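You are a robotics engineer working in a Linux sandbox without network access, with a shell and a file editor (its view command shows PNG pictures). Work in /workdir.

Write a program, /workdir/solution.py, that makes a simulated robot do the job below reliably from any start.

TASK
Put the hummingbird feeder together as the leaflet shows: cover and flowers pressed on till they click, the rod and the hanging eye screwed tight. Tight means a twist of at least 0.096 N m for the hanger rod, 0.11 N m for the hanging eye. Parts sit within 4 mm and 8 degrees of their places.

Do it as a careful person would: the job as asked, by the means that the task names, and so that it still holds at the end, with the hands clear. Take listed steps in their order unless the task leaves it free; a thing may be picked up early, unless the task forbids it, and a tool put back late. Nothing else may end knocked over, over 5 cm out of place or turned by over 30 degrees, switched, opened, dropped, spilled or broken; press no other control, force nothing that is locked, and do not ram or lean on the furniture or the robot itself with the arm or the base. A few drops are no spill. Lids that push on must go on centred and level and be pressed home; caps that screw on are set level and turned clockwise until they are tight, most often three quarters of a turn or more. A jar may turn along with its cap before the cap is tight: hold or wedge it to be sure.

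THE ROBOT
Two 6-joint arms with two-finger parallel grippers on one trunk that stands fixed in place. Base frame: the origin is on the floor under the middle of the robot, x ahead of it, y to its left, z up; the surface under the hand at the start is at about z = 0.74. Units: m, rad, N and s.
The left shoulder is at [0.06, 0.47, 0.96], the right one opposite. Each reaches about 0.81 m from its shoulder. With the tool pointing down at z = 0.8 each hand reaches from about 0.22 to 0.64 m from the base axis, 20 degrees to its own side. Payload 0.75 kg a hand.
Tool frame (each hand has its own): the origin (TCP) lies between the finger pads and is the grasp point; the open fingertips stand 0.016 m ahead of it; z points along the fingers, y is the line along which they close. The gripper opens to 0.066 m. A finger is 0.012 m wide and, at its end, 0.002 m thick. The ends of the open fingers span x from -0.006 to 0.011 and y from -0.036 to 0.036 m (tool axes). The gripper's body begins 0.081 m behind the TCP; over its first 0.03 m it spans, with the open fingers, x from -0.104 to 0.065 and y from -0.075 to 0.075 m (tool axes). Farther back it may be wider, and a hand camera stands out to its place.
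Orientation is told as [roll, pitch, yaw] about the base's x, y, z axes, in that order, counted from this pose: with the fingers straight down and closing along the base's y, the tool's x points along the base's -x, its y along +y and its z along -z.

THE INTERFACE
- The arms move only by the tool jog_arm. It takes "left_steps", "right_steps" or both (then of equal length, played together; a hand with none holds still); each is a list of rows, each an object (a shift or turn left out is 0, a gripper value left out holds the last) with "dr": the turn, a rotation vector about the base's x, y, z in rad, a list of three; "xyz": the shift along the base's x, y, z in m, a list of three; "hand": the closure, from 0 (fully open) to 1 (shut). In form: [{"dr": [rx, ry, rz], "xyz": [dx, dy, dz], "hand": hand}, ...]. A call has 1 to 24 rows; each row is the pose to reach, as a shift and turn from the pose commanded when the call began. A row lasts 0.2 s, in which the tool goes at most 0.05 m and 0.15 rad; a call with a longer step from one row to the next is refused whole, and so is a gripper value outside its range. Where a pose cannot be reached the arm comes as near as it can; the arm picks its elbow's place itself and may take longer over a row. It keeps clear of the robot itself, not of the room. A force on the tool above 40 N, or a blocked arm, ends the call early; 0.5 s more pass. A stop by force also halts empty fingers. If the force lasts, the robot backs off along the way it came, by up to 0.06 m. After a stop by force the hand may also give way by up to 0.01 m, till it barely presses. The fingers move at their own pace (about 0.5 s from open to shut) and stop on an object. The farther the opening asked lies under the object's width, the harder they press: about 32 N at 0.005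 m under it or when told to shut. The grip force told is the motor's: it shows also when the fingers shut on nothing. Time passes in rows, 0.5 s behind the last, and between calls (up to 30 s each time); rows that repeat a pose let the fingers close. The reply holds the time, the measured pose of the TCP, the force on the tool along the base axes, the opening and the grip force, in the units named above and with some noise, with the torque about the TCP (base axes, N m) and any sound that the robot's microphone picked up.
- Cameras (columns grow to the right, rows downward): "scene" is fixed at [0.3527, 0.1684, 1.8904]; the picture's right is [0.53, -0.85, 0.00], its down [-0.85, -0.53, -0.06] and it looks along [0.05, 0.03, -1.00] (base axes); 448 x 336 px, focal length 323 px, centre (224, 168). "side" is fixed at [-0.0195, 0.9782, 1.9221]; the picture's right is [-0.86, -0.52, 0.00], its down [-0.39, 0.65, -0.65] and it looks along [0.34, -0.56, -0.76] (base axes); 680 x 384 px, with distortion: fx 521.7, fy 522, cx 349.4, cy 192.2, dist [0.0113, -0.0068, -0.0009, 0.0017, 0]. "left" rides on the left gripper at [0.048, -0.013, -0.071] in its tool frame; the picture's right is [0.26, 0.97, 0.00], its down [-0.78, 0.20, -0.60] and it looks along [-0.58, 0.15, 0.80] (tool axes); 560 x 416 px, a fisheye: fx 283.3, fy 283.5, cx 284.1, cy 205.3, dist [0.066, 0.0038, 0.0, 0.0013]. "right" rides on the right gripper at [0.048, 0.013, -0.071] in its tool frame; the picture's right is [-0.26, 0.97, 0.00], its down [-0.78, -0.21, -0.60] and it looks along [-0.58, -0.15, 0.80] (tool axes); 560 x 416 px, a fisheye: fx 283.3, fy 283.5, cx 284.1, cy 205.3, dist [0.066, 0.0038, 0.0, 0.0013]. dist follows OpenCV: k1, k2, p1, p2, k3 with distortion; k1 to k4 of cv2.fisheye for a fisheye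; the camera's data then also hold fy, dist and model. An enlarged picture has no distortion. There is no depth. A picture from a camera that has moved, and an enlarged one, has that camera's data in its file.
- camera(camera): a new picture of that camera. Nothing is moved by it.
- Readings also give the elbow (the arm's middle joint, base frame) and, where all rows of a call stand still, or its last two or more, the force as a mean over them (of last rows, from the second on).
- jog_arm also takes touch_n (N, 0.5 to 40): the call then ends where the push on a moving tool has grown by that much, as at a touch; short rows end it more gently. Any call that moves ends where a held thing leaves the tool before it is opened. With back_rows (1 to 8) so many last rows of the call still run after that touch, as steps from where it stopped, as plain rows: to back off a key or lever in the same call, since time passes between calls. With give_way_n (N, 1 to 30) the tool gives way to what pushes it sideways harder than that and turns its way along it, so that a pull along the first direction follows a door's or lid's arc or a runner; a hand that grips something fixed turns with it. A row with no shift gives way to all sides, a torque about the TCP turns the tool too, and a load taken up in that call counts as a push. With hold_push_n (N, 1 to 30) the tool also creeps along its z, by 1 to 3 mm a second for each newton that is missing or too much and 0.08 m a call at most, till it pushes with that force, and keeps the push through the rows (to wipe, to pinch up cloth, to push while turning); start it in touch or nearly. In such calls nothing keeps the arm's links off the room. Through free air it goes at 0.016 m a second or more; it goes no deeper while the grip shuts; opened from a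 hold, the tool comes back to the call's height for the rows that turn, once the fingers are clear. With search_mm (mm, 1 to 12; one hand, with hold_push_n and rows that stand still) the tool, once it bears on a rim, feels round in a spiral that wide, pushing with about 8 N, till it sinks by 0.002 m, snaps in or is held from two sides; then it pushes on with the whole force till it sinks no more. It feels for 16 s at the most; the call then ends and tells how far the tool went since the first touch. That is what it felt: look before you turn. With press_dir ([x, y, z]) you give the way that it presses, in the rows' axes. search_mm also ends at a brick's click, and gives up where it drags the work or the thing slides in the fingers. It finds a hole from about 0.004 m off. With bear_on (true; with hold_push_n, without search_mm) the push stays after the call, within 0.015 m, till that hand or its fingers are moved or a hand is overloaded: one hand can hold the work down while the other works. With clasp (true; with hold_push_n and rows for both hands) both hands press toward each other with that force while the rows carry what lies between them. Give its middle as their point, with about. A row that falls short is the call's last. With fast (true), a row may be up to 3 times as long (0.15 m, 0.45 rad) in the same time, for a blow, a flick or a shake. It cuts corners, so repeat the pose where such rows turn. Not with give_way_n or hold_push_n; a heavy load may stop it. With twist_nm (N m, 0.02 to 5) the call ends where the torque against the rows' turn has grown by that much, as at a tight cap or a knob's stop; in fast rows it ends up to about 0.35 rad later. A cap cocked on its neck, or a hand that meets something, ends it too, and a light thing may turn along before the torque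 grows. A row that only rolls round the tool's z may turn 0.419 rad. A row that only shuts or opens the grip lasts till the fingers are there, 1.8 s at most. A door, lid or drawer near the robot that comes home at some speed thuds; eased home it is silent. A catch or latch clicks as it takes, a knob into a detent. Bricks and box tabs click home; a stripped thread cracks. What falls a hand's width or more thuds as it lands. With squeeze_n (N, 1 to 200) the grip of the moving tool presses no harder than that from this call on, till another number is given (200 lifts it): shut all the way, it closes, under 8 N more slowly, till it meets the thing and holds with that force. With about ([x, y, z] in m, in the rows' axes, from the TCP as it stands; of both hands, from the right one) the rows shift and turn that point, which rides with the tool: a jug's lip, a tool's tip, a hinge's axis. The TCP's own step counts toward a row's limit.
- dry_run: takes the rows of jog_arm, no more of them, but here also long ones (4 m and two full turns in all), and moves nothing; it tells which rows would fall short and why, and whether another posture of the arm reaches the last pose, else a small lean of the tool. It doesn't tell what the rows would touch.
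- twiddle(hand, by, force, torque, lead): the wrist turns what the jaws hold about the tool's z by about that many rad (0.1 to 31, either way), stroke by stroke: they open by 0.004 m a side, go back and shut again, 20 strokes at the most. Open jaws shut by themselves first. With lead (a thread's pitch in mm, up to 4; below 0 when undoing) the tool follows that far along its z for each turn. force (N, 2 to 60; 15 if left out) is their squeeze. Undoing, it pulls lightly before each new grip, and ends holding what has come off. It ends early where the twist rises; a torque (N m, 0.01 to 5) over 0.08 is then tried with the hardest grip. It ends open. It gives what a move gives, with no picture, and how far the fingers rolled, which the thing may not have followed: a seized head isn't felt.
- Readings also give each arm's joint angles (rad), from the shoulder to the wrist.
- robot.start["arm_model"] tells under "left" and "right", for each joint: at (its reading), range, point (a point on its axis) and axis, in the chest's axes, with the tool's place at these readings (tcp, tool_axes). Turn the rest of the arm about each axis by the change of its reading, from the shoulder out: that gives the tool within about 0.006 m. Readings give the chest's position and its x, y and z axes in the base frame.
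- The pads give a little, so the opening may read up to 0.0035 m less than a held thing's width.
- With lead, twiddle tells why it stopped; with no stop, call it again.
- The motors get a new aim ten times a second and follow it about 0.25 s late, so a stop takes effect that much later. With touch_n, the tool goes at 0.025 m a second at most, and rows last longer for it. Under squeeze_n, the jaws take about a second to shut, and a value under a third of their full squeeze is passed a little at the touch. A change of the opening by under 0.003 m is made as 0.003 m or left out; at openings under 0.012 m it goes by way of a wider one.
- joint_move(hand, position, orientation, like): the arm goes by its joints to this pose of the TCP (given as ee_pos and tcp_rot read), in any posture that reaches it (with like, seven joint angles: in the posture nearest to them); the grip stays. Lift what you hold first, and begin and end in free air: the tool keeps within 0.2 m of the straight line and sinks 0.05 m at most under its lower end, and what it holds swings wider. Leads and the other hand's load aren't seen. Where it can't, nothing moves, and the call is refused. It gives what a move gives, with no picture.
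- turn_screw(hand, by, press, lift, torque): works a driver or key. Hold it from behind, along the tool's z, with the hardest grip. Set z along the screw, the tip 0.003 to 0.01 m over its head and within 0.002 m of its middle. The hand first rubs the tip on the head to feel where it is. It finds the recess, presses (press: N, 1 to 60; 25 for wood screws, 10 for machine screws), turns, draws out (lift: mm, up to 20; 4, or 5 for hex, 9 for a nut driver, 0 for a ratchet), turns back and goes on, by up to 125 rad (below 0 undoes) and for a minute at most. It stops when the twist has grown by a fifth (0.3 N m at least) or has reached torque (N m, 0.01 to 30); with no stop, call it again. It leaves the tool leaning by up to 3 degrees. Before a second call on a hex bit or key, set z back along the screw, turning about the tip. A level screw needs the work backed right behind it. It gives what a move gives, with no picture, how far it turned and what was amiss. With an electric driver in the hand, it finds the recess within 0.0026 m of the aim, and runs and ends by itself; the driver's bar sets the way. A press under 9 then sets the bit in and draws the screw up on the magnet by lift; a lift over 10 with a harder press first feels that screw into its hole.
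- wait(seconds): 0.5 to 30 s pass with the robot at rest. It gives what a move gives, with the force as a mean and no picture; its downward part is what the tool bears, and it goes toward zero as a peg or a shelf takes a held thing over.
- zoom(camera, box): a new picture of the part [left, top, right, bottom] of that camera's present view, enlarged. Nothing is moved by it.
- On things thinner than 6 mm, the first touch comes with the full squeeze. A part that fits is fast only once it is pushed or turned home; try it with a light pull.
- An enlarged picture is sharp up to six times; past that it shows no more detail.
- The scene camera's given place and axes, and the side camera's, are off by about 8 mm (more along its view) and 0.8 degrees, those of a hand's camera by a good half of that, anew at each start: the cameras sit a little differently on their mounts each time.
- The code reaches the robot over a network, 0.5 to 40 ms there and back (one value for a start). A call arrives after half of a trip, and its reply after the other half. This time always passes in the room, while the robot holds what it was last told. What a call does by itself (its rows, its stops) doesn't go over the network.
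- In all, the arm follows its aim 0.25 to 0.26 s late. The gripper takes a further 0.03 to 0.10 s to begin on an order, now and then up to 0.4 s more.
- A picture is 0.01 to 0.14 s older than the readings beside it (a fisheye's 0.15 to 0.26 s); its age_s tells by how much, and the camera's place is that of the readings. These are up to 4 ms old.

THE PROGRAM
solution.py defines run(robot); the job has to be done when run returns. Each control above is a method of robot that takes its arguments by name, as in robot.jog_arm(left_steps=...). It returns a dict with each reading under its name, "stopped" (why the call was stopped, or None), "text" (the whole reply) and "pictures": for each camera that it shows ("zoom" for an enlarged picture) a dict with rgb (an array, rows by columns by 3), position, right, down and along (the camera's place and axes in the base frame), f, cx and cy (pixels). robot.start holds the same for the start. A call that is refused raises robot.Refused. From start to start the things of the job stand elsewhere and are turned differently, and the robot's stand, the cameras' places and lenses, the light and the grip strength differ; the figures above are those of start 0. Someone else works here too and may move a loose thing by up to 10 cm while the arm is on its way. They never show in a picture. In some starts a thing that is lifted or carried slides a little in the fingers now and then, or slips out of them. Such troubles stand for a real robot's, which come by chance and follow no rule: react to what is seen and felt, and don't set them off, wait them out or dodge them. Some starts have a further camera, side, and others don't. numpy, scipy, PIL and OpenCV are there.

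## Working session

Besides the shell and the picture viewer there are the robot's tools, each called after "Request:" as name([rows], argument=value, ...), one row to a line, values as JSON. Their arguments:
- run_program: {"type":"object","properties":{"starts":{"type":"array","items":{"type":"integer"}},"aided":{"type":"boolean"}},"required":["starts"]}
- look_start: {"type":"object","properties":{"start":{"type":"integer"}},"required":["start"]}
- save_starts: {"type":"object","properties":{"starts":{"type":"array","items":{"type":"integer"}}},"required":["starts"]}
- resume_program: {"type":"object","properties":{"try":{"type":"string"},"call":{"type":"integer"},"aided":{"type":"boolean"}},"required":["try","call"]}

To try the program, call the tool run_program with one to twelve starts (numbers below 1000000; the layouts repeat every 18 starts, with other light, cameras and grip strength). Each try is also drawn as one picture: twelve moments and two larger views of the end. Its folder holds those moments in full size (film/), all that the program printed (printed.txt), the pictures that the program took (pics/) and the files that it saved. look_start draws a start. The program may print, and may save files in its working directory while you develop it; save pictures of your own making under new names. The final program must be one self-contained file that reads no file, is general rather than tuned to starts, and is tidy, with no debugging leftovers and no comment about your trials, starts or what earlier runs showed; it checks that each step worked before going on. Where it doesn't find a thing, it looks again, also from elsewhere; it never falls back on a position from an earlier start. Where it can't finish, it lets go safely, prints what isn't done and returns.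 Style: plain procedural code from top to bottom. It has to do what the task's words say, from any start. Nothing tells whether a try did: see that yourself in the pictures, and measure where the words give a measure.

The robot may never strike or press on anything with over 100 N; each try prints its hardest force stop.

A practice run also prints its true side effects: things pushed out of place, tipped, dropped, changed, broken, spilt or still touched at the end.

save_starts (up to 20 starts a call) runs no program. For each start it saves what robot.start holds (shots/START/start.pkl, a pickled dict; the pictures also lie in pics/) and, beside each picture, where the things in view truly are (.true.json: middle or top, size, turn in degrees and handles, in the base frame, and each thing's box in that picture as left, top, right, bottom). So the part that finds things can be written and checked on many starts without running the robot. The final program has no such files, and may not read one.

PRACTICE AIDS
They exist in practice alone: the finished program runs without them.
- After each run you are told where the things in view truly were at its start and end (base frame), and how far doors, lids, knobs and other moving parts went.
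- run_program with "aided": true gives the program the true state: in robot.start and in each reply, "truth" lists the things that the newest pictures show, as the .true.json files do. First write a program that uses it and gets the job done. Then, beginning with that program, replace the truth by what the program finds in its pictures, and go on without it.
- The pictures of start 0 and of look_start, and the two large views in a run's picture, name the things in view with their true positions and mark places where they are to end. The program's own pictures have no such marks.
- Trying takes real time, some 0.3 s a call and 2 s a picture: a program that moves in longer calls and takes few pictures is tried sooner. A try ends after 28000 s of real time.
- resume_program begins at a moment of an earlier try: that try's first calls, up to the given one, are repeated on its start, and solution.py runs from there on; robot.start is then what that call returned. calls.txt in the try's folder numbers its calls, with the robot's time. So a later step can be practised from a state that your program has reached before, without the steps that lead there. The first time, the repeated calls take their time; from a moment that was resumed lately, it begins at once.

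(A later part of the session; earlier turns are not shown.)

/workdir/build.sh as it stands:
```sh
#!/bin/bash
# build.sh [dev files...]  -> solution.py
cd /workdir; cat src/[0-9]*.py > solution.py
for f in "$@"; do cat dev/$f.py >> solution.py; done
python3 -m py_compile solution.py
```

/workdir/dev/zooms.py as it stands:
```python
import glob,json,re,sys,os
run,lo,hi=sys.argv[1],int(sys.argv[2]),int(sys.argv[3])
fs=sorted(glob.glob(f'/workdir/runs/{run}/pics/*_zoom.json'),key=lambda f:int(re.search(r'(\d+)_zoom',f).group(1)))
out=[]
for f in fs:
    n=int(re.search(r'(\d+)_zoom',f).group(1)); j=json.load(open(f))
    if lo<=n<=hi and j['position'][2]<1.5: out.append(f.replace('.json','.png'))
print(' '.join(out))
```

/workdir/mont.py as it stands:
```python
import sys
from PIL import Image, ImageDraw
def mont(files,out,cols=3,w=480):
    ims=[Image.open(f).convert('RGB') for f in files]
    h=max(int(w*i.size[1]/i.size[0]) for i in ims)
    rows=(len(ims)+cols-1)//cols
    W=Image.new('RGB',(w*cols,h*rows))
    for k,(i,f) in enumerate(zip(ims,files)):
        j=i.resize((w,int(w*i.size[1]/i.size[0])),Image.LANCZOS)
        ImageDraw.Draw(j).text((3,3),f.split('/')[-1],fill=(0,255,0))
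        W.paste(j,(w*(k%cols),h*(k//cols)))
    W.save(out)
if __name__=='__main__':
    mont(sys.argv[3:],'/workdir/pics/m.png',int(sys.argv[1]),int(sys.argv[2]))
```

View /workdir/pics/m.png

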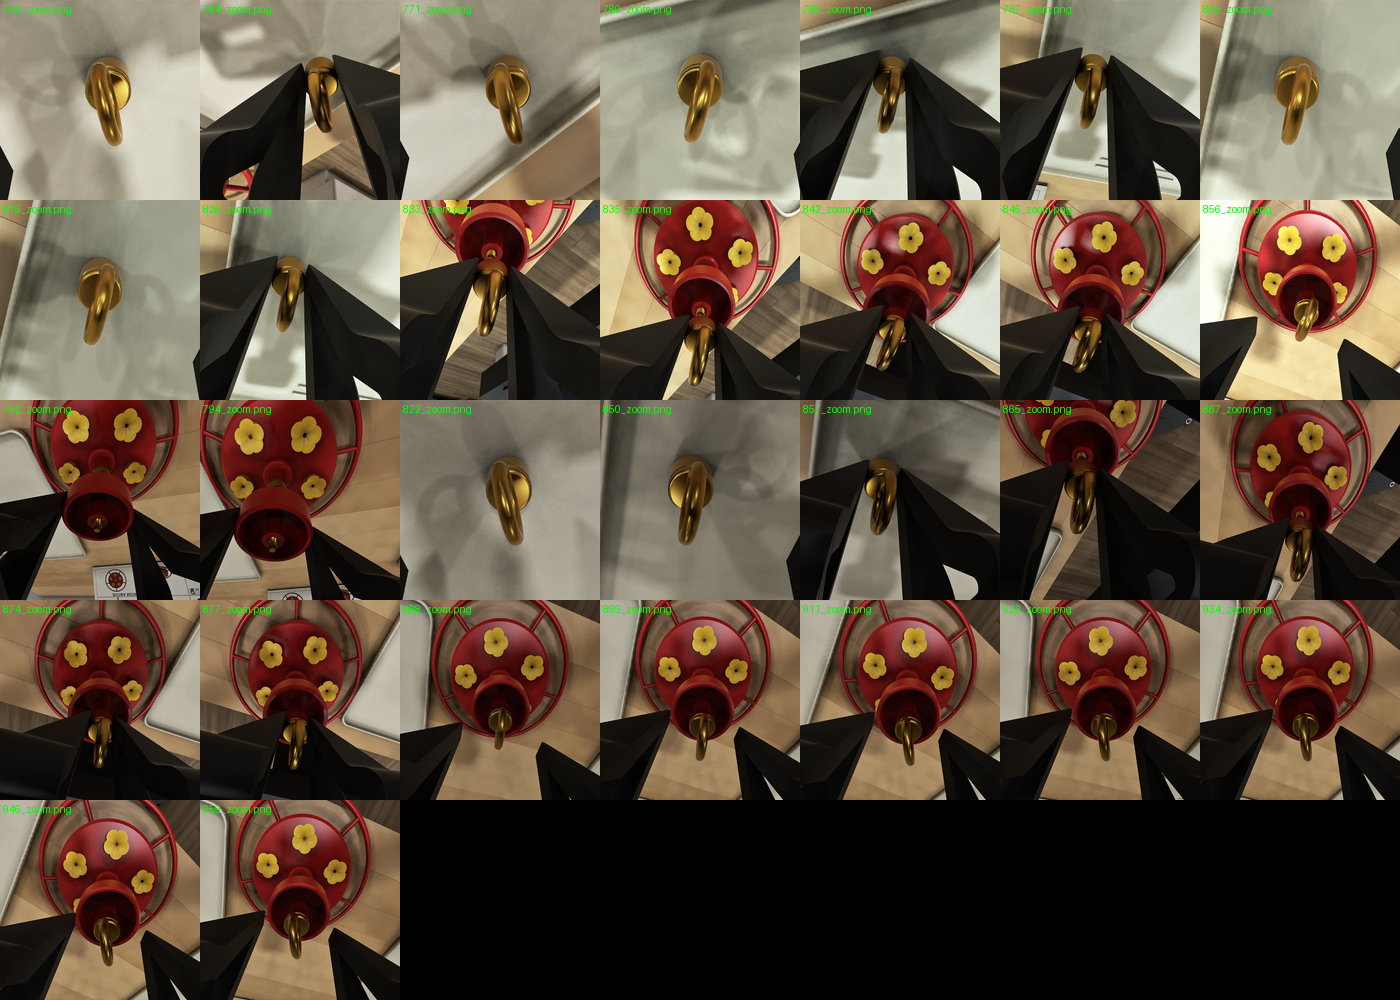

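```bash
cd /workdir && ./build.sh tail full inject && cp -r src old/src_d4
```

```text
(no output)
```

Request:
run_program(starts=[204,205,206,207,208,209], aided=true)

```text
start 204: the program ran to its end; ended at 1905 s after 1224 calls; force stops 0; side effects: none; picture: runs/057_start204/film.png
truly, at the start (base frame, m): nectar bowl middle [0.492, 0.148, 0.757], turned -17.0 degrees; perch ring middle [0.484, 0.414, 0.751], turned -97.0 degrees; ant moat middle [0.637, -0.236, 0.756], turned -46.0 degrees; feeder cover middle [0.593, -0.105, 0.757], turned 109.0 degrees; feeding flower middle [0.407, -0.05, 0.754], turned -85.0 degrees; feeding flower middle [0.413, -0.111, 0.754], turned -85.0 degrees; feeding flower middle [0.419, -0.173, 0.754], turned -85.0 degrees; feeding flower middle [0.61, 0.056, 0.75], turned 160.0 degrees; feeding flower middle [0.533, 0.026, 0.75], turned 64.0 degrees; hanger rod middle [0.653, 0.414, 0.753], turned 173.0 degrees; hanging eye middle [0.483, -0.23, 0.765], turned -85.0 degrees; cream parts tray middle [0.534, -0.133, 0.747], turned -85.0 degrees
truly, at the end (base frame, m): nectar bowl middle [0.45, 0.111, 0.757], turned 116.0 degrees; perch ring middle [0.451, 0.11, 0.759], turned -5.0 degrees; ant moat middle [0.449, 0.11, 0.88], turned 163.0 degrees; feeder cover middle [0.45, 0.111, 0.781], turned -53.0 degrees; feeding flower middle [0.414, 0.136, 0.781], turned 9.0 degrees; feeding flower middle [0.464, 0.069, 0.781], turned -67.0 degrees; feeding flower middle [0.415, 0.084, 0.781], turned -91.0 degrees; feeding flower middle [0.494, 0.112, 0.781], turned 32.0 degrees; feeding flower middle [0.462, 0.153, 0.781], turned -161.0 degrees; hanger rod middle [0.45, 0.111, 0.832],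 turned 11.0 degrees; hanging eye middle [0.45, 0.111, 0.913], turned -117.0 degrees
PLANNED {'moat': 26, 'bowl': 21, 'ring': 9, 'flower': 63}
INJECT bowl [440. 130. 776.]
Trying to stand the bowl in a free place: injected slip
INJECT ring [454. 322. 829.]
Trying to put the ring on: injected slip
INJECT flower [483. 138. 831.]
Trying to press the flowers in: injected slip
Trying to press the flowers in: the flower is not as it was
INJECT moat [445. -55. 798.]
Trying to put the moat on: injected slip
END tilts [] todo []

start 205: the program ran to its end; ended at 1689 s after 1030 calls; force stops 0; side effects: none; picture: runs/057_start205/film.png
truly, at the start (base frame, m): nectar bowl middle [0.527, 0.176, 0.757], turned 28.0 degrees; perch ring middle [0.447, 0.478, 0.751], turned -98.0 degrees; ant moat middle [0.548, -0.207, 0.756], turned -96.0 degrees; feeder cover middle [0.555, -0.071, 0.757], turned -23.0 degrees; feeding flower middle [0.367, -0.045, 0.754], turned -86.0 degrees; feeding flower middle [0.371, -0.107, 0.754], turned -86.0 degrees; feeding flower middle [0.374, -0.169, 0.754], turned -86.0 degrees; feeding flower middle [0.417, -0.158, 0.754], turned 6.0 degrees; feeding flower middle [0.401, 0.02, 0.75], turned 8.0 degrees; hanger rod middle [0.616, 0.477, 0.753], turned 172.0 degrees; hanging eye middle [0.436, -0.228, 0.765], turned -86.0 degrees; cream parts tray middle [0.49, -0.133, 0.747], turned -86.0 degrees
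truly, at the end (base frame, m): nectar bowl middle [0.382, 0.095, 0.757], turned 0.0 degrees; perch ring middle [0.38, 0.095, 0.759], turned -142.0 degrees; ant moat middle [0.381, 0.094, 0.88], turned 12.0 degrees; feeder cover middle [0.382, 0.095, 0.781], turned -9.0 degrees; feeding flower middle [0.375, 0.051, 0.781], turned -117.0 degrees; feeding flower middle [0.413, 0.126, 0.781], turned 88.0 degrees; feeding flower middle [0.362, 0.134, 0.781], turned 50.0 degrees; feeding flower middle [0.338, 0.088, 0.781], turned 172.0 degrees; feeding flower middle [0.421, 0.075, 0.781], turned -118.0 degrees; hanger rod middle [0.382, 0.095, 0.832], turned -176.0 degrees; hanging eye middle [0.382, 0.095, 0.913], turned 74.0 degrees
PLANNED {'moat': 38, 'ring': 12, 'bowl': 29, 'flower': 157}
INJECT bowl [381.  77. 773.]
Trying to stand the bowl in a free place: injected slip
INJECT ring [508. 360. 824.]
Trying to put the ring on: injected slip
INJECT flower [341.  53. 809.]
Trying to press the flowers in: injected slip
INJECT moat [380.  83. 971.]
Trying to put the moat on: injected slip
END tilts [] todo []

start 206: the program ran to its end; ended at 1803 s after 1250 calls; force stops 0; side effects: none; picture: runs/057_start206/film.png
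truly, at the start (base frame, m): nectar bowl middle [0.598, 0.234, 0.757], turned -148.0 degrees; perch ring middle [0.494, 0.528, 0.751], turned -84.0 degrees; ant moat middle [0.635, -0.188, 0.756], turned 136.0 degrees; feeder cover middle [0.613, -0.055, 0.757], turned -93.0 degrees; feeding flower middle [0.428, 0.011, 0.754], turned -93.0 degrees; feeding flower middle [0.425, -0.051, 0.754], turned -93.0 degrees; feeding flower middle [0.422, -0.113, 0.754], turned -93.0 degrees; feeding flower middle [0.478, -0.107, 0.754], turned 60.0 degrees; feeding flower middle [0.575, 0.096, 0.75], turned -114.0 degrees; hanger rod middle [0.66, 0.566, 0.753], turned -174.0 degrees; hanging eye middle [0.476, -0.179, 0.765], turned -93.0 degrees; cream parts tray middle [0.541, -0.091, 0.747], turned -93.0 degrees
truly, at the end (base frame, m): nectar bowl middle [0.436, 0.141, 0.757], turned -159.0 degrees; perch ring middle [0.434, 0.14, 0.759], turned -124.0 degrees; ant moat middle [0.635, -0.188, 0.756], turned 136.0 degrees; feeder cover middle [0.436, 0.141, 0.781], turned -50.0 degrees; feeding flower middle [0.402, 0.113, 0.781], turned -76.0 degrees; feeding flower middle [0.48, 0.144, 0.781], turned -50.0 degrees; feeding flower middle [0.447, 0.184, 0.781], turned 118.0 degrees; feeding flower middle [0.399, 0.165, 0.781], turned 46.0 degrees; feeding flower middle [0.452, 0.1, 0.781], turned -135.0 degrees; hanger rod middle [0.212, 0.093, 0.055], turned 32.0 degrees; hanging eye middle [0.476, -0.179, 0.765], turned -93.0 degrees
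PLANNED {'rod': 40, 'moat': 29, 'cover': 8, 'flower': 31}
INJECT cover [607. -66. 815.]
Trying to press the cover on: injected slip
INJECT flower [458.  97. 804.]
Trying to press the flowers in: injected slip
INJECT rod [452. 150. 909.]
Trying to screw the rod in: injected slip
A rod is not to be found
Trying to screw the rod in: the rod is not to be seen
A rod is not to be found
Trying to screw the rod in: the rod is not to be seen
A rod is not to be found
Trying to screw the rod in: the rod is not to be seen
A rod is not to be found
Trying to screw the rod in: the rod is not to be seen
A rod is not to be found
Trying to screw the rod in: the rod is not to be seen
A rod is not to be found
Trying to screw the rod in: the rod is not to be seen
A rod is not to be found
Trying to screw the rod in: the rod is not to be seen
A rod is not to be found
Trying to screw the rod in: the rod is not to be seen
A rod is not to be found
Trying to screw the rod in: the rod is not to be seen
A rod is not to be found
Trying to screw the rod in: the rod is not to be seen
A rod is not to be found
Trying to screw the rod in: the rod is not to be seen
A rod is not to be found
Trying to screw the rod in: the rod is not to be seen
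A rod is not to be found
Trying to screw the rod in: the rod is not to be seen
Giving up: could not screw the rod in. Not done: screw the rod in; put the moat on; screw the eye on
END tilts [('rod', 90)] todo ['rod', 'moat', 'eye']

start 207: the program ran to its end; ended at 1776 s after 1120 calls; force stops 0; side effects: none; picture: runs/057_start207/film.png
truly, at the start (base frame, m): nectar bowl middle [0.528, 0.239, 0.757], turned 134.0 degrees; perch ring middle [0.426, 0.532, 0.751], turned -87.0 degrees; ant moat middle [0.538, -0.246, 0.752], turned 16.0 degrees; feeder cover middle [0.569, -0.017, 0.757], turned -95.0 degrees; feeding flower middle [0.364, 0.02, 0.754], turned -90.0 degrees; feeding flower middle [0.364, -0.042, 0.754], turned -90.0 degrees; feeding flower middle [0.364, -0.104, 0.754], turned -90.0 degrees; feeding flower middle [0.507, 0.109, 0.75], turned -22.0 degrees; feeding flower middle [0.435, -0.017, 0.754], turned 143.0 degrees; hanger rod middle [0.594, 0.561, 0.753], turned -177.0 degrees; hanging eye middle [0.422, -0.167, 0.765], turned -90.0 degrees; cream parts tray middle [0.482, -0.075, 0.747], turned -90.0 degrees
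truly, at the end (base frame, m): nectar bowl middle [0.377, 0.156, 0.757], turned 92.0 degrees; perch ring middle [0.376, 0.155, 0.759], turned -132.0 degrees; ant moat middle [0.376, 0.155, 0.88], turned 102.0 degrees; feeder cover middle [0.377, 0.156, 0.781], turned 99.0 degrees; feeding flower middle [0.346, 0.124, 0.781], turned -142.0 degrees; feeding flower middle [0.337, 0.175, 0.781], turned -94.0 degrees; feeding flower middle [0.383, 0.199, 0.781], turned 51.0 degrees; feeding flower middle [0.397, 0.116, 0.781], turned -57.0 degrees; feeding flower middle [0.42, 0.163, 0.781], turned -165.0 degrees; hanger rod middle [0.377, 0.156, 0.832], turned 148.0 degrees; hanging eye middle [0.377, 0.156, 0.913], turned 75.0 degrees; cream parts tray middle [0.466, 0.545, 0.747], turned -87.0 degrees
PLANNED {'cover': 23, 'eye': 25, 'ring': 40, 'flower': 114}
INJECT ring [442.  94. 795.]
Trying to put the ring on: injected slip
Trying to put the ring on: the ring is not as it was
INJECT cover [490.  45. 865.]
Trying to press the cover on: injected slip
Trying to press the cover on: the cover is not as it was
Trying to press the flowers in: the flower is not as it was
INJECT flower [534. 204. 824.]
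Trying to press the flowers in: injected slip
Trying to press the flowers in: the flower is not as it was
INJECT eye [351.   2. 786.]
Trying to screw the eye on: injected slip
END tilts [] todo []

start 208: the program ran to its end; ended at 1863 s after 1172 calls; force stops 0; side effects: none; picture: runs/057_start208/film.png
truly, at the start (base frame, m): nectar bowl middle [0.538, 0.151, 0.757], turned -97.0 degrees; perch ring middle [0.483, 0.457, 0.751], turned -86.0 degrees; ant moat middle [0.668, -0.224, 0.756], turned -7.0 degrees; feeder cover middle [0.593, -0.1, 0.757], turned -82.0 degrees; feeding flower middle [0.4, -0.072, 0.754], turned -82.0 degrees; feeding flower middle [0.408, -0.134, 0.754], turned -82.0 degrees; feeding flower middle [0.417, -0.195, 0.754], turned -82.0 degrees; feeding flower middle [0.448, 0.038, 0.75], turned 118.0 degrees; feeding flower middle [0.452, -0.073, 0.754], turned -113.0 degrees; hanger rod middle [0.65, 0.489, 0.753], turned -176.0 degrees; hanging eye middle [0.483, -0.249, 0.765], turned -82.0 degrees; cream parts tray middle [0.53, -0.15, 0.747], turned -82.0 degrees
truly, at the end (base frame, m): nectar bowl middle [0.446, 0.115, 0.757], turned -116.0 degrees; perch ring middle [0.444, 0.114, 0.759], turned -168.0 degrees; ant moat middle [0.446, 0.115, 0.88], turned -84.0 degrees; feeder cover middle [0.446, 0.115, 0.781], turned -24.0 degrees; feeding flower middle [0.484, 0.137, 0.781], turned -36.0 degrees; feeding flower middle [0.437, 0.158, 0.781], turned 73.0 degrees; feeding flower middle [0.402, 0.119, 0.781], turned 83.0 degrees; feeding flower middle [0.479, 0.085, 0.781], turned 157.0 degrees; feeding flower middle [0.428, 0.074, 0.781], turned 109.0 degrees; hanger rod middle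 [0.446, 0.115, 0.832], turned -154.0 degrees; hanging eye middle [0.446, 0.115, 0.913], turned 73.0 degrees
PLANNED {'eye': 25, 'ring': 21, 'moat': 25, 'flower': 94}
INJECT ring [406. 132. 830.]
Trying to put the ring on: injected slip
Trying to put the ring on: the ring is not as it was
INJECT flower [475. 106. 808.]
Trying to press the flowers in: injected slip
INJECT moat [418. -82. 810.]
Trying to put the moat on: injected slip
INJECT eye [379.  -9. 805.]
Trying to screw the eye on: injected slip
END tilts [] todo []

start 209: the program ran to its end; ended at 2131 s after 1323 calls; force stops 0; side effects: none; picture: runs/057_start209/film.png
truly, at the start (base frame, m): nectar bowl middle [0.506, 0.201, 0.757], turned 59.0 degrees; perch ring middle [0.503, 0.465, 0.751], turned -91.0 degrees; ant moat middle [0.601, -0.245, 0.756], turned -92.0 degrees; feeder cover middle [0.601, -0.086, 0.757], turned 109.0 degrees; feeding flower middle [0.419, -0.052, 0.754], turned -92.0 degrees; feeding flower middle [0.417, -0.114, 0.754], turned -92.0 degrees; feeding flower middle [0.415, -0.176, 0.754], turned -92.0 degrees; feeding flower middle [0.502, 0.029, 0.75], turned 100.0 degrees; feeding flower middle [0.478, -0.147, 0.754], turned -92.0 degrees; hanger rod middle [0.672, 0.482, 0.753], turned 179.0 degrees; hanging eye middle [0.471, -0.241, 0.765], turned -92.0 degrees; cream parts tray middle [0.534, -0.151, 0.747], turned -92.0 degrees
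truly, at the end (base frame, m): nectar bowl middle [0.421, 0.114, 0.757], turned 9.0 degrees; perch ring middle [0.419, 0.115, 0.759], turned -177.0 degrees; ant moat middle [0.421, 0.114, 0.88], turned -135.0 degrees; feeder cover middle [0.421, 0.114, 0.781], turned -177.0 degrees; feeding flower middle [0.449, 0.08, 0.781], turned -81.0 degrees; feeding flower middle [0.419, 0.158, 0.781], turned 111.0 degrees; feeding flower middle [0.379, 0.125, 0.781], turned 1.0 degrees; feeding flower middle [0.397, 0.077, 0.781], turned 51.0 degrees; feeding flower middle [0.462, 0.13, 0.781], turned -116.0 degrees; hanger rod middle [0.421, 0.114, 0.832], turned 174.0 degrees; hanging eye middle [0.421, 0.114, 0.913], turned -132.0 degrees
PLANNED {'bowl': 19, 'moat': 24, 'cover': 16, 'flower': 192}
INJECT bowl [441. 128. 791.]
Trying to stand the bowl in a free place: injected slip
INJECT cover [540.  -4. 834.]
Trying to press the cover on: injected slip
Trying to press the cover on: the cover is not as it was
Trying to press the flowers in: the flower is not as it was
INJECT flower [ 418. -116.  791.]
Trying to press the flowers in: injected slip
Trying to press the flowers in: the flower is not as it was
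INJECT moat [421. -60. 809.]
Trying to put the moat on: injected slip
END tilts [] todo []
```

```bash
cd /workdir && python3 final.py && cp solution.py old/final_058.py && grep -n "note\|# dev\|open(" solution.py
```

```text
undefined set()
attributes never read []
2052 lines
```

Request:
run_program(starts=[300,301,302,303,304,305])

```text
start 300: the program ran to its end; ended at 1637 s after 997 calls; force stops 0; side effects: none; picture: runs/058_start300/film.png
truly, at the start (base frame, m): nectar bowl middle [0.529, 0.118, 0.757], turned -18.0 degrees; perch ring middle [0.476, 0.403, 0.751], turned -92.0 degrees; ant moat middle [0.619, -0.279, 0.756], turned 166.0 degrees; feeder cover middle [0.593, -0.148, 0.757], turned -89.0 degrees; feeding flower middle [0.404, -0.097, 0.754], turned -89.0 degrees; feeding flower middle [0.405, -0.159, 0.754], turned -89.0 degrees; feeding flower middle [0.406, -0.221, 0.754], turned -89.0 degrees; feeding flower middle [0.565, -0.015, 0.75], turned -103.0 degrees; feeding flower middle [0.452, -0.01, 0.75], turned -44.0 degrees; hanger rod middle [0.645, 0.419, 0.753], turned 179.0 degrees; hanging eye middle [0.465, -0.282, 0.765], turned -89.0 degrees; cream parts tray middle [0.524, -0.189, 0.747], turned -89.0 degrees
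truly, at the end (base frame, m): nectar bowl middle [0.455, 0.135, 0.757], turned -57.0 degrees; perch ring middle [0.453, 0.134, 0.759], turned -164.0 degrees; ant moat middle [0.455, 0.135, 0.88], turned -166.0 degrees; feeder cover middle [0.455, 0.135, 0.781], turned -139.0 degrees; feeding flower middle [0.498, 0.124, 0.781], turned 65.0 degrees; feeding flower middle [0.478, 0.172, 0.781], turned -53.0 degrees; feeding flower middle [0.426, 0.168, 0.781], turned 5.0 degrees; feeding flower middle [0.414, 0.118, 0.781], turned 125.0 degrees; feeding flower middle [0.458, 0.091, 0.781], turned -68.0 degrees; hanger rod middle [0.455, 0.135, 0.832], turned -173.0 degrees; hanging eye middle [0.455, 0.135, 0.913], turned 91.0 degrees
Trying to press the flowers in: the flower is not as it was
Trying to press the flowers in: the left arm was stopped: stopped in row 8 (left hand): the held thing left the tool; the commanded pose is now the measured one

start 301: the program ran to its end; ended at 1496 s after 925 calls; force stops 0; side effects: none; picture: runs/058_start301/film.png
truly, at the start (base frame, m): nectar bowl middle [0.576, 0.229, 0.757], turned -44.0 degrees; perch ring middle [0.512, 0.482, 0.751], turned -91.0 degrees; ant moat middle [0.594, -0.154, 0.756], turned 74.0 degrees; feeder cover middle [0.602, -0.035, 0.757], turned -90.0 degrees; feeding flower middle [0.414, 0.02, 0.754], turned -90.0 degrees; feeding flower middle [0.414, -0.042, 0.754], turned -90.0 degrees; feeding flower middle [0.414, -0.104, 0.754], turned -90.0 degrees; feeding flower middle [0.494, 0.016, 0.754], turned 106.0 degrees; feeding flower middle [0.476, -0.073, 0.754], turned -90.0 degrees; hanger rod middle [0.681, 0.5, 0.753], turned 179.0 degrees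; hanging eye middle [0.472, -0.167, 0.765], turned -90.0 degrees; cream parts tray middle [0.532, -0.075, 0.747], turned -90.0 degrees; cream parts tray middle [0.552, 0.492, 0.747], turned -91.0 degrees
truly, at the end (base frame, m): nectar bowl middle [0.414, 0.157, 0.757], turned -76.0 degrees; perch ring middle [0.412, 0.157, 0.759], turned -161.0 degrees; ant moat middle [0.414, 0.157, 0.88], turned 76.0 degrees; feeder cover middle [0.414, 0.157, 0.781], turned -65.0 degrees; feeding flower middle [0.419, 0.114, 0.781], turned -102.0 degrees; feeding flower middle [0.374, 0.139, 0.781], turned -147.0 degrees; feeding flower middle [0.384, 0.19, 0.781], turned -41.0 degrees; feeding flower middle [0.457, 0.149, 0.781], turned 130.0 degrees; feeding flower middle [0.435, 0.196, 0.781], turned -125.0 degrees; hanger rod middle [0.414, 0.157, 0.832], turned 177.0 degrees; hanging eye middle [0.414, 0.157, 0.913], turned 89.0 degrees
Trying to press the cover on: the right arm was stopped: stopped in row 7 (right hand): the held thing left the tool; the commanded pose is now the measured one

start 302: the program ran to its end; ended at 1482 s after 946 calls; force stops 0; side effects: none; picture: runs/058_start302/film.png
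truly, at the start (base frame, m): nectar bowl middle [0.441, 0.226, 0.757], turned 152.0 degrees; perch ring middle [0.443, 0.487, 0.751], turned -91.0 degrees; ant moat middle [0.618, -0.196, 0.756], turned 170.0 degrees; feeder cover middle [0.566, -0.075, 0.757], turned 104.0 degrees; feeding flower middle [0.363, -0.054, 0.754], turned -86.0 degrees; feeding flower middle [0.367, -0.116, 0.754], turned -86.0 degrees; feeding flower middle [0.371, -0.178, 0.754], turned -86.0 degrees; feeding flower middle [0.403, 0.056, 0.75], turned 169.0 degrees; feeding flower middle [0.438, -0.016, 0.755], turned -123.0 degrees; hanger rod middle [0.613, 0.503, 0.753], turned 179.0 degrees; hanging eye middle [0.432, -0.237, 0.765], turned -86.0 degrees; cream parts tray middle [0.487, -0.141, 0.747], turned -86.0 degrees
truly, at the end (base frame, m): nectar bowl middle [0.371, 0.097, 0.757], turned 132.0 degrees; perch ring middle [0.37, 0.098, 0.759], turned 154.0 degrees; ant moat middle [0.37, 0.097, 0.88], turned -119.0 degrees; feeder cover middle [0.371, 0.097, 0.781], turned 118.0 degrees; feeding flower middle [0.409, 0.118, 0.781], turned -36.0 degrees; feeding flower middle [0.327, 0.103, 0.781], turned 59.0 degrees; feeding flower middle [0.363, 0.14, 0.781], turned -52.0 degrees; feeding flower middle [0.352, 0.057, 0.781], turned 142.0 degrees; feeding flower middle [0.403, 0.067, 0.781], turned -159.0 degrees; hanger rod middle [0.371, 0.097, 0.832], turned -157.0 degrees; hanging eye middle [0.371, 0.097, 0.913], turned 80.0 degrees

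start 303: the program ran to its end; ended at 1601 s after 999 calls; force stops 0; side effects: none; picture: runs/058_start303/film.png
truly, at the start (base frame, m): nectar bowl middle [0.62, 0.181, 0.757], turned -87.0 degrees; perch ring middle [0.492, 0.474, 0.751], turned -90.0 degrees; ant moat middle [0.612, -0.231, 0.756], turned 82.0 degrees; feeder cover middle [0.597, -0.073, 0.757], turned 5.0 degrees; feeding flower middle [0.402, -0.041, 0.754], turned -92.0 degrees; feeding flower middle [0.399, -0.103, 0.754], turned -92.0 degrees; feeding flower middle [0.396, -0.165, 0.754], turned -92.0 degrees; feeding flower middle [0.598, 0.047, 0.75], turned 172.0 degrees; feeding flower middle [0.491, -0.078, 0.754], turned 69.0 degrees; hanger rod middle [0.661, 0.494, 0.753], turned -180.0 degrees; hanging eye middle [0.452, -0.231, 0.765], turned -92.0 degrees; cream parts tray middle [0.532, 0.485, 0.747], turned -90.0 degrees; cream parts tray middle [0.516, -0.141, 0.747], turned -92.0 degrees; teal t-shirt middle [0.706, 0.799, 0.777], its own corners (two of the hem, then the upper outer ends) [[0.623, 0.79, 0.746], [0.693, 0.804, 0.745], [0.752, 0.702, 0.745], [0.647, 0.874, 0.745]], the middle of its top edge [0.794, 0.774, 0.746], 20% lying open; small white wash tub middle [0.707, 0.785, 0.782], turned -90.0 degrees
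truly, at the end (base frame, m): nectar bowl middle [0.425, 0.142, 0.757], turned 26.0 degrees; perch ring middle [0.424, 0.143, 0.759], turned -155.0 degrees; ant moat middle [0.425, 0.143, 0.88], turned 120.0 degrees; feeder cover middle [0.425, 0.142, 0.781], turned 38.0 degrees; feeding flower middle [0.452, 0.108, 0.781], turned -94.0 degrees; feeding flower middle [0.424, 0.186, 0.781], turned 122.0 degrees; feeding flower middle [0.383, 0.155, 0.781], turned 38.0 degrees; feeding flower middle [0.466, 0.157, 0.781], turned 123.0 degrees; feeding flower middle [0.4, 0.106, 0.781], turned 52.0 degrees; hanger rod middle [0.425, 0.142, 0.832], turned -152.0 degrees; hanging eye middle [0.425, 0.142, 0.913], turned 74.0 degrees

start 304: the program ran to its end; ended at 1529 s after 962 calls; force stops 0; side effects: none; picture: runs/058_start304/film.png
truly, at the start (base frame, m): nectar bowl middle [0.522, 0.303, 0.757], turned -76.0 degrees; perch ring middle [0.483, 0.536, 0.751], turned -91.0 degrees; ant moat middle [0.651, -0.197, 0.756], turned -90.0 degrees; feeder cover middle [0.589, -0.075, 0.757], turned -13.0 degrees; feeding flower middle [0.419, 0.004, 0.754], turned -90.0 degrees; feeding flower middle [0.419, -0.058, 0.754], turned -90.0 degrees; feeding flower middle [0.419, -0.12, 0.754], turned -90.0 degrees; feeding flower middle [0.637, 0.08, 0.75], turned -38.0 degrees; feeding flower middle [0.467, 0.087, 0.75], turned -167.0 degrees; hanger rod middle [0.652, 0.555, 0.753], turned 179.0 degrees; hanging eye middle [0.476, -0.183, 0.765], turned -90.0 degrees; cream parts tray middle [0.537, -0.091, 0.747], turned -90.0 degrees
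truly, at the end (base frame, m): nectar bowl middle [0.435, 0.138, 0.757], turned -107.0 degrees; perch ring middle [0.435, 0.137, 0.759], turned -144.0 degrees; ant moat middle [0.435, 0.138, 0.88], turned -14.0 degrees; feeder cover middle [0.435, 0.138, 0.781], turned 34.0 degrees; feeding flower middle [0.459, 0.101, 0.781], turned -86.0 degrees; feeding flower middle [0.408, 0.103, 0.781], turned -157.0 degrees; feeding flower middle [0.437, 0.182, 0.781], turned -168.0 degrees; feeding flower middle [0.394, 0.153, 0.781], turned -15.0 degrees; feeding flower middle [0.477, 0.15, 0.781], turned -73.0 degrees; hanger rod middle [0.435, 0.138, 0.832], turned -147.0 degrees; hanging eye middle [0.435, 0.138, 0.913], turned 111.0 degrees
truly, parts that move: trash can lid turns from 0 (shut) to 94 (open) degrees: -0 at the start, -0 to -0 on the way, -0 at the end
Trying to press the flowers in: the flower is not as it was

start 305: the program ran to its end; ended at 1581 s after 1020 calls; force stops 0; side effects: none; picture: runs/058_start305/film.png
truly, at the start (base frame, m): nectar bowl middle [0.526, 0.245, 0.757], turned -141.0 degrees; perch ring middle [0.364, 0.554, 0.751], turned -90.0 degrees; ant moat middle [0.567, -0.242, 0.752], turned -128.0 degrees; feeder cover middle [0.506, -0.023, 0.757], turned -94.0 degrees; feeding flower middle [0.323, 0.046, 0.754], turned -94.0 degrees; feeding flower middle [0.318, -0.016, 0.754], turned -94.0 degrees; feeding flower middle [0.313, -0.078, 0.754], turned -94.0 degrees; feeding flower middle [0.376, 0.063, 0.754], turned -158.0 degrees; feeding flower middle [0.378, -0.052, 0.754], turned -94.0 degrees; hanger rod middle [0.533, 0.575, 0.753], turned 180.0 degrees; hanging eye middle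 [0.366, -0.145, 0.765], turned -94.0 degrees; cream parts tray middle [0.433, -0.058, 0.747], turned -94.0 degrees
truly, at the end (base frame, m): nectar bowl middle [0.342, 0.177, 0.757], turned 176.0 degrees; perch ring middle [0.341, 0.176, 0.759], turned 156.0 degrees; ant moat middle [0.342, 0.176, 0.88], turned -48.0 degrees; feeder cover middle [0.342, 0.177, 0.781], turned 38.0 degrees; feeding flower middle [0.317, 0.14, 0.781], turned -117.0 degrees; feeding flower middle [0.3, 0.189, 0.781], turned -118.0 degrees; feeding flower middle [0.341, 0.221, 0.781], turned 63.0 degrees; feeding flower middle [0.369, 0.142, 0.781], turned -165.0 degrees; feeding flower middle [0.383, 0.192, 0.781], turned -46.0 degrees; hanger rod middle [0.342, 0.177, 0.832], turned 104.0 degrees; hanging eye middle [0.342, 0.177, 0.913], turned 72.0 degrees; cream parts tray middle [0.408, 0.566, 0.747], turned -90.0 degrees
truly, parts that move: trash can lid turns from 0 (shut) to 94 (open) degrees: -0 at the start, -0 to -0 on the way, -0 at the end
Trying to press the flowers in: the flower does not go onto its seat
Trying to screw the rod in: the fingers missed the rod
```

```bash
cd /workdir && cmp solution.py old/final_058.py && python3 mont.py 3 420 $(for s in 300 301 302 303 304 305; do python3 dev/zooms.py 058_start$s 0 9999 | tr ' ' '\n' | tail -1; done)
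```

```text
(no output)
```

View /workdir/pics/m.png

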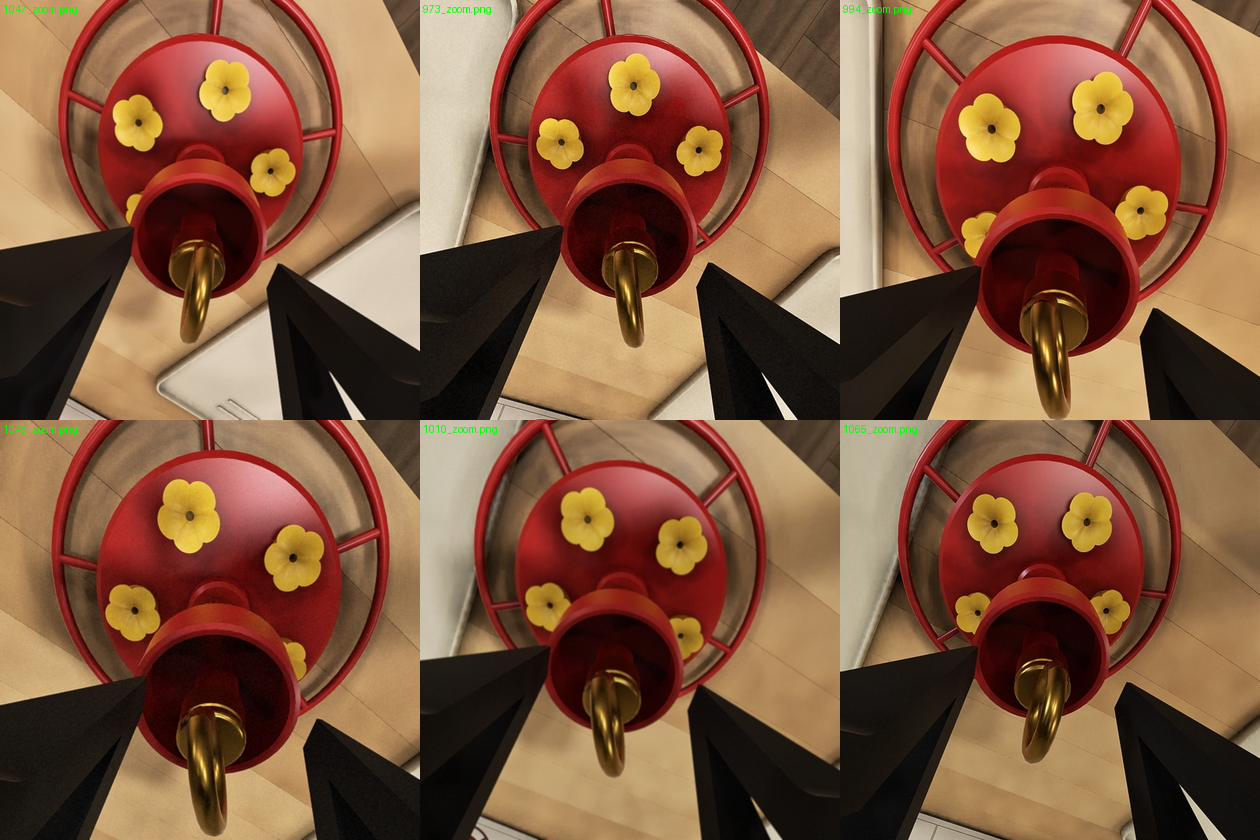

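Request:
run_program(starts=[306,307,308,309,310,311])

```text
start 306: the program ran to its end; ended at 1406 s after 891 calls; force stops 0; side effects: none; picture: runs/059_start306/film.png
truly, at the start (base frame, m): nectar bowl middle [0.559, 0.286, 0.757], turned -135.0 degrees; perch ring middle [0.45, 0.585, 0.751], turned -90.0 degrees; ant moat middle [0.693, -0.178, 0.752], turned 27.0 degrees; feeder cover middle [0.565, 0.023, 0.757], turned -94.0 degrees; feeding flower middle [0.364, 0.07, 0.754], turned -90.0 degrees; feeding flower middle [0.364, 0.008, 0.754], turned -90.0 degrees; feeding flower middle [0.364, -0.054, 0.754], turned -90.0 degrees; feeding flower middle [0.447, 0.099, 0.754], turned -168.0 degrees; feeding flower middle [0.55, 0.13, 0.75], turned 11.0 degrees; hanger rod middle [0.618, 0.606, 0.753], turned -180.0 degrees; hanging eye middle [0.422, -0.117, 0.765], turned -90.0 degrees; cream parts tray middle [0.482, -0.025, 0.747], turned -90.0 degrees
truly, at the end (base frame, m): nectar bowl middle [0.404, 0.196, 0.757], turned -159.0 degrees; perch ring middle [0.402, 0.197, 0.759], turned 149.0 degrees; ant moat middle [0.403, 0.196, 0.88], turned -16.0 degrees; feeder cover middle [0.404, 0.196, 0.781], turned 102.0 degrees; feeding flower middle [0.447, 0.205, 0.781], turned -65.0 degrees; feeding flower middle [0.408, 0.239, 0.781], turned 6.0 degrees; feeding flower middle [0.364, 0.213, 0.781], turned 114.0 degrees; feeding flower middle [0.426, 0.158, 0.781], turned -174.0 degrees; feeding flower middle [0.375, 0.163, 0.781], turned -32.0 degrees; hanger rod middle [0.404, 0.196, 0.832], turned 163.0 degrees; hanging eye middle [0.404, 0.196, 0.913], turned -99.0 degrees; cream parts tray middle [0.493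, 0.596, 0.747], turned -90.0 degrees
truly, parts that move: trash can lid turns from 0 (shut) to 94 (open) degrees: -0 at the start, -0 to -0 on the way, -0 at the end

start 307: the program ran to its end; ended at 1450 s after 912 calls; force stops 0; side effects: none; picture: runs/059_start307/film.png
truly, at the start (base frame, m): nectar bowl middle [0.545, 0.22, 0.757], turned -108.0 degrees; perch ring middle [0.493, 0.482, 0.751], turned -87.0 degrees; ant moat middle [0.659, -0.164, 0.756], turned -174.0 degrees; feeder cover middle [0.591, -0.023, 0.757], turned 106.0 degrees; feeding flower middle [0.396, -0.001, 0.754], turned -87.0 degrees; feeding flower middle [0.399, -0.063, 0.754], turned -87.0 degrees; feeding flower middle [0.402, -0.125, 0.754], turned -87.0 degrees; feeding flower middle [0.462, 0.095, 0.75], turned 177.0 degrees; feeding flower middle [0.479, -0.075, 0.754], turned 130.0 degrees; hanger rod middle [0.661, 0.51, 0.753], turned -177.0 degrees; hanging eye middle [0.463, -0.185, 0.765], turned -87.0 degrees; cream parts tray middle [0.519, -0.09, 0.747], turned -87.0 degrees; cream parts tray middle [0.533, 0.495, 0.747], turned -87.0 degrees
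truly, at the end (base frame, m): nectar bowl middle [0.437, 0.15, 0.757], turned -122.0 degrees; perch ring middle [0.436, 0.149, 0.759], turned -140.0 degrees; ant moat middle [0.437, 0.15, 0.88], turned 178.0 degrees; feeder cover middle [0.437, 0.15, 0.781], turned -141.0 degrees; feeding flower middle [0.44, 0.106, 0.781], turned -92.0 degrees; feeding flower middle [0.409, 0.184, 0.781], turned 76.0 degrees; feeding flower middle [0.396, 0.134, 0.781], turned 51.0 degrees; feeding flower middle [0.48, 0.138, 0.781], turned -177.0 degrees; feeding flower middle [0.461, 0.187, 0.781], turned 124.0 degrees; hanger rod middle [0.437, 0.15, 0.832], turned -150.0 degrees; hanging eye middle [0.437, 0.15, 0.913], turned 81.0 degrees
truly, parts that move: trash can lid turns from 0 (shut) to 94 (open) degrees: -0 at the start, -0 to -0 on the way, -0 at the end

start 308: the program ran to its end; ended at 1516 s after 942 calls; force stops 0; side effects: none; picture: runs/059_start308/film.png
truly, at the start (base frame, m): nectar bowl middle [0.563, 0.173, 0.757], turned 16.0 degrees; perch ring middle [0.437, 0.47, 0.751], turned -91.0 degrees; ant moat middle [0.572, -0.296, 0.752], turned -68.0 degrees; feeder cover middle [0.537, -0.099, 0.757], turned 88.0 degrees; feeding flower middle [0.364, -0.03, 0.754], turned -90.0 degrees; feeding flower middle [0.364, -0.092, 0.754], turned -90.0 degrees; feeding flower middle [0.364, -0.154, 0.754], turned -90.0 degrees; feeding flower middle [0.638, 0.03, 0.75], turned -70.0 degrees; feeding flower middle [0.487, 0.038, 0.75], turned 134.0 degrees; hanger rod middle [0.606, 0.488, 0.753], turned 179.0 degrees; hanging eye middle [0.422, -0.217, 0.765], turned -90.0 degrees; cream parts tray middle [0.482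, -0.125, 0.747], turned -90.0 degrees
truly, at the end (base frame, m): nectar bowl middle [0.36, 0.121, 0.757], turned -2.0 degrees; perch ring middle [0.358, 0.122, 0.759], turned 146.0 degrees; ant moat middle [0.359, 0.122, 0.88], turned 2.0 degrees; feeder cover middle [0.36, 0.121, 0.781], turned 122.0 degrees; feeding flower middle [0.343, 0.08, 0.781], turned -121.0 degrees; feeding flower middle [0.316, 0.124, 0.781], turned 72.0 degrees; feeding flower middle [0.397, 0.144, 0.781], turned -154.0 degrees; feeding flower middle [0.349, 0.164, 0.781], turned -47.0 degrees; feeding flower middle [0.393, 0.093, 0.781], turned 123.0 degrees; hanger rod middle [0.36, 0.121, 0.832], turned -177.0 degrees; hanging eye middle [0.36, 0.121, 0.913], turned 61.0 degrees
truly, parts that move: trash can lid turns from 0 (shut) to 94 (open) degrees: -0 at the start, -0 to -0 on the way, -0 at the end
Trying to stand the bowl in a free place: the bowl is not as it was

start 309: the program ran to its end; ended at 1563 s after 960 calls; force stops 0; side effects: none; picture: runs/059_start309/film.png
truly, at the start (base frame, m): nectar bowl middle [0.455, 0.247, 0.757], turned -6.0 degrees; perch ring middle [0.432, 0.519, 0.751], turned -85.0 degrees; ant moat middle [0.588, -0.133, 0.756], turned 172.0 degrees; feeder cover middle [0.548, 0.003, 0.757], turned -43.0 degrees; feeding flower middle [0.347, 0.002, 0.754], turned -82.0 degrees; feeding flower middle [0.355, -0.059, 0.754], turned -82.0 degrees; feeding flower middle [0.363, -0.121, 0.754], turned -82.0 degrees; feeding flower middle [0.404, 0.039, 0.754], turned -38.0 degrees; feeding flower middle [0.407, -0.02, 0.754], turned 30.0 degrees; hanger rod middle [0.598, 0.554, 0.753], turned -175.0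 degrees; hanging eye middle [0.429, -0.175, 0.765], turned -82.0 degrees; cream parts tray middle [0.477, -0.076, 0.747], turned -82.0 degrees
truly, at the end (base frame, m): nectar bowl middle [0.374, 0.14, 0.757], turned -43.0 degrees; perch ring middle [0.374, 0.138, 0.759], turned -103.0 degrees; ant moat middle [0.374, 0.14, 0.88], turned 160.0 degrees; feeder cover middle [0.374, 0.14, 0.781], turned 139.0 degrees; feeding flower middle [0.414, 0.122, 0.781], turned -88.0 degrees; feeding flower middle [0.403, 0.173, 0.781], turned -148.0 degrees; feeding flower middle [0.331, 0.13, 0.781], turned 78.0 degrees; feeding flower middle [0.352, 0.178, 0.781], turned 77.0 degrees; feeding flower middle [0.37, 0.096, 0.781], turned -2.0 degrees; hanger rod middle [0.374, 0.14, 0.832], turned 174.0 degrees; hanging eye middle [0.374, 0.14, 0.913], turned -96.0 degrees; cream parts tray middle [0.472, 0.535, 0.747], turned -85.0 degrees

start 310: the program ran to its end; ended at 1387 s after 897 calls; force stops 0; side effects: none; picture: runs/059_start310/film.png
truly, at the start (base frame, m): nectar bowl middle [0.495, 0.288, 0.757], turned 81.0 degrees; perch ring middle [0.462, 0.536, 0.751], turned -89.0 degrees; ant moat middle [0.592, -0.116, 0.756], turned 17.0 degrees; feeder cover middle [0.538, 0.022, 0.757], turned 134.0 degrees; feeding flower middle [0.34, 0.036, 0.754], turned -87.0 degrees; feeding flower middle [0.343, -0.026, 0.754], turned -87.0 degrees; feeding flower middle [0.347, -0.088, 0.754], turned -87.0 degrees; feeding flower middle [0.403, 0.046, 0.754], turned 49.0 degrees; feeding flower middle [0.395, 0.131, 0.75], turned 94.0 degrees; hanger rod middle [0.631, 0.559, 0.753], turned -179.0 degrees; hanging eye middle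 [0.409, -0.147, 0.765], turned -87.0 degrees; cream parts tray middle [0.463, -0.052, 0.747], turned -87.0 degrees
truly, at the end (base frame, m): nectar bowl middle [0.398, 0.175, 0.757], turned 50.0 degrees; perch ring middle [0.396, 0.175, 0.759], turned -145.0 degrees; ant moat middle [0.398, 0.175, 0.88], turned 18.0 degrees; feeder cover middle [0.398, 0.175, 0.781], turned -81.0 degrees; feeding flower middle [0.437, 0.155, 0.781], turned -70.0 degrees; feeding flower middle [0.354, 0.169, 0.781], turned -177.0 degrees; feeding flower middle [0.378, 0.214, 0.781], turned 76.0 degrees; feeding flower middle [0.39, 0.132, 0.781], turned 50.0 degrees; feeding flower middle [0.429, 0.206, 0.781], turned 123.0 degrees; hanger rod middle [0.398, 0.175, 0.832], turned 173.0 degrees; hanging eye middle [0.398, 0.175, 0.913], turned 88.0 degrees; cream parts tray middle [0.505, 0.548, 0.747], turned -89.0 degrees
truly, parts that move: trash can lid turns from 0 (shut) to 94 (open) degrees: -0 at the start, -0 to -0 on the way, -0 at the end

start 311: the program ran to its end; ended at 1635 s after 1002 calls; force stops 0; side effects: none; picture: runs/059_start311/film.png
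truly, at the start (base frame, m): nectar bowl middle [0.498, 0.11, 0.757], turned -9.0 degrees; perch ring middle [0.452, 0.404, 0.751], turned -91.0 degrees; ant moat middle [0.573, -0.273, 0.756], turned 77.0 degrees; feeder cover middle [0.554, -0.158, 0.757], turned -90.0 degrees; feeding flower middle [0.365, -0.104, 0.754], turned -90.0 degrees; feeding flower middle [0.366, -0.166, 0.754], turned -90.0 degrees; feeding flower middle [0.366, -0.228, 0.754], turned -90.0 degrees; feeding flower middle [0.392, -0.023, 0.75], turned -85.0 degrees; feeding flower middle [0.427, -0.121, 0.754], turned -70.0 degrees; hanger rod middle [0.621, 0.421, 0.753], turned 179.0 degrees; hanging eye middle [0.424, -0.291, 0.765], turned -90.0 degrees; cream parts tray middle [0.484, -0.198, 0.747], turned -90.0 degrees; cream parts tray middle [0.492, 0.414, 0.747], turned -91.0 degrees
truly, at the end (base frame, m): nectar bowl middle [0.362, 0.101, 0.757], turned -38.0 degrees; perch ring middle [0.36, 0.102, 0.759], turned 169.0 degrees; ant moat middle [0.362, 0.102, 0.88], turned -172.0 degrees; feeder cover middle [0.362, 0.101, 0.781], turned -70.0 degrees; feeding flower middle [0.363, 0.057, 0.781], turned 110.0 degrees; feeding flower middle [0.404, 0.089, 0.781], turned -168.0 degrees; feeding flower middle [0.386, 0.138, 0.781], turned -70.0 degrees; feeding flower middle [0.32, 0.086, 0.781], turned -81.0 degrees; feeding flower middle [0.334, 0.136, 0.781], turned 72.0 degrees; hanger rod middle [0.362, 0.101, 0.832], turned -175.0 degrees; hanging eye middle [0.362, 0.101, 0.913], turned -116.0 degrees
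```

```bash
cd /workdir && cmp solution.py old/final_058.py && python3 mont.py 3 420 $(for s in 306 307 308 309 310 311; do python3 dev/zooms.py 059_start$s 0 9999 | tr ' ' '\n' | tail -1; done)
```

```text
(no output)
```

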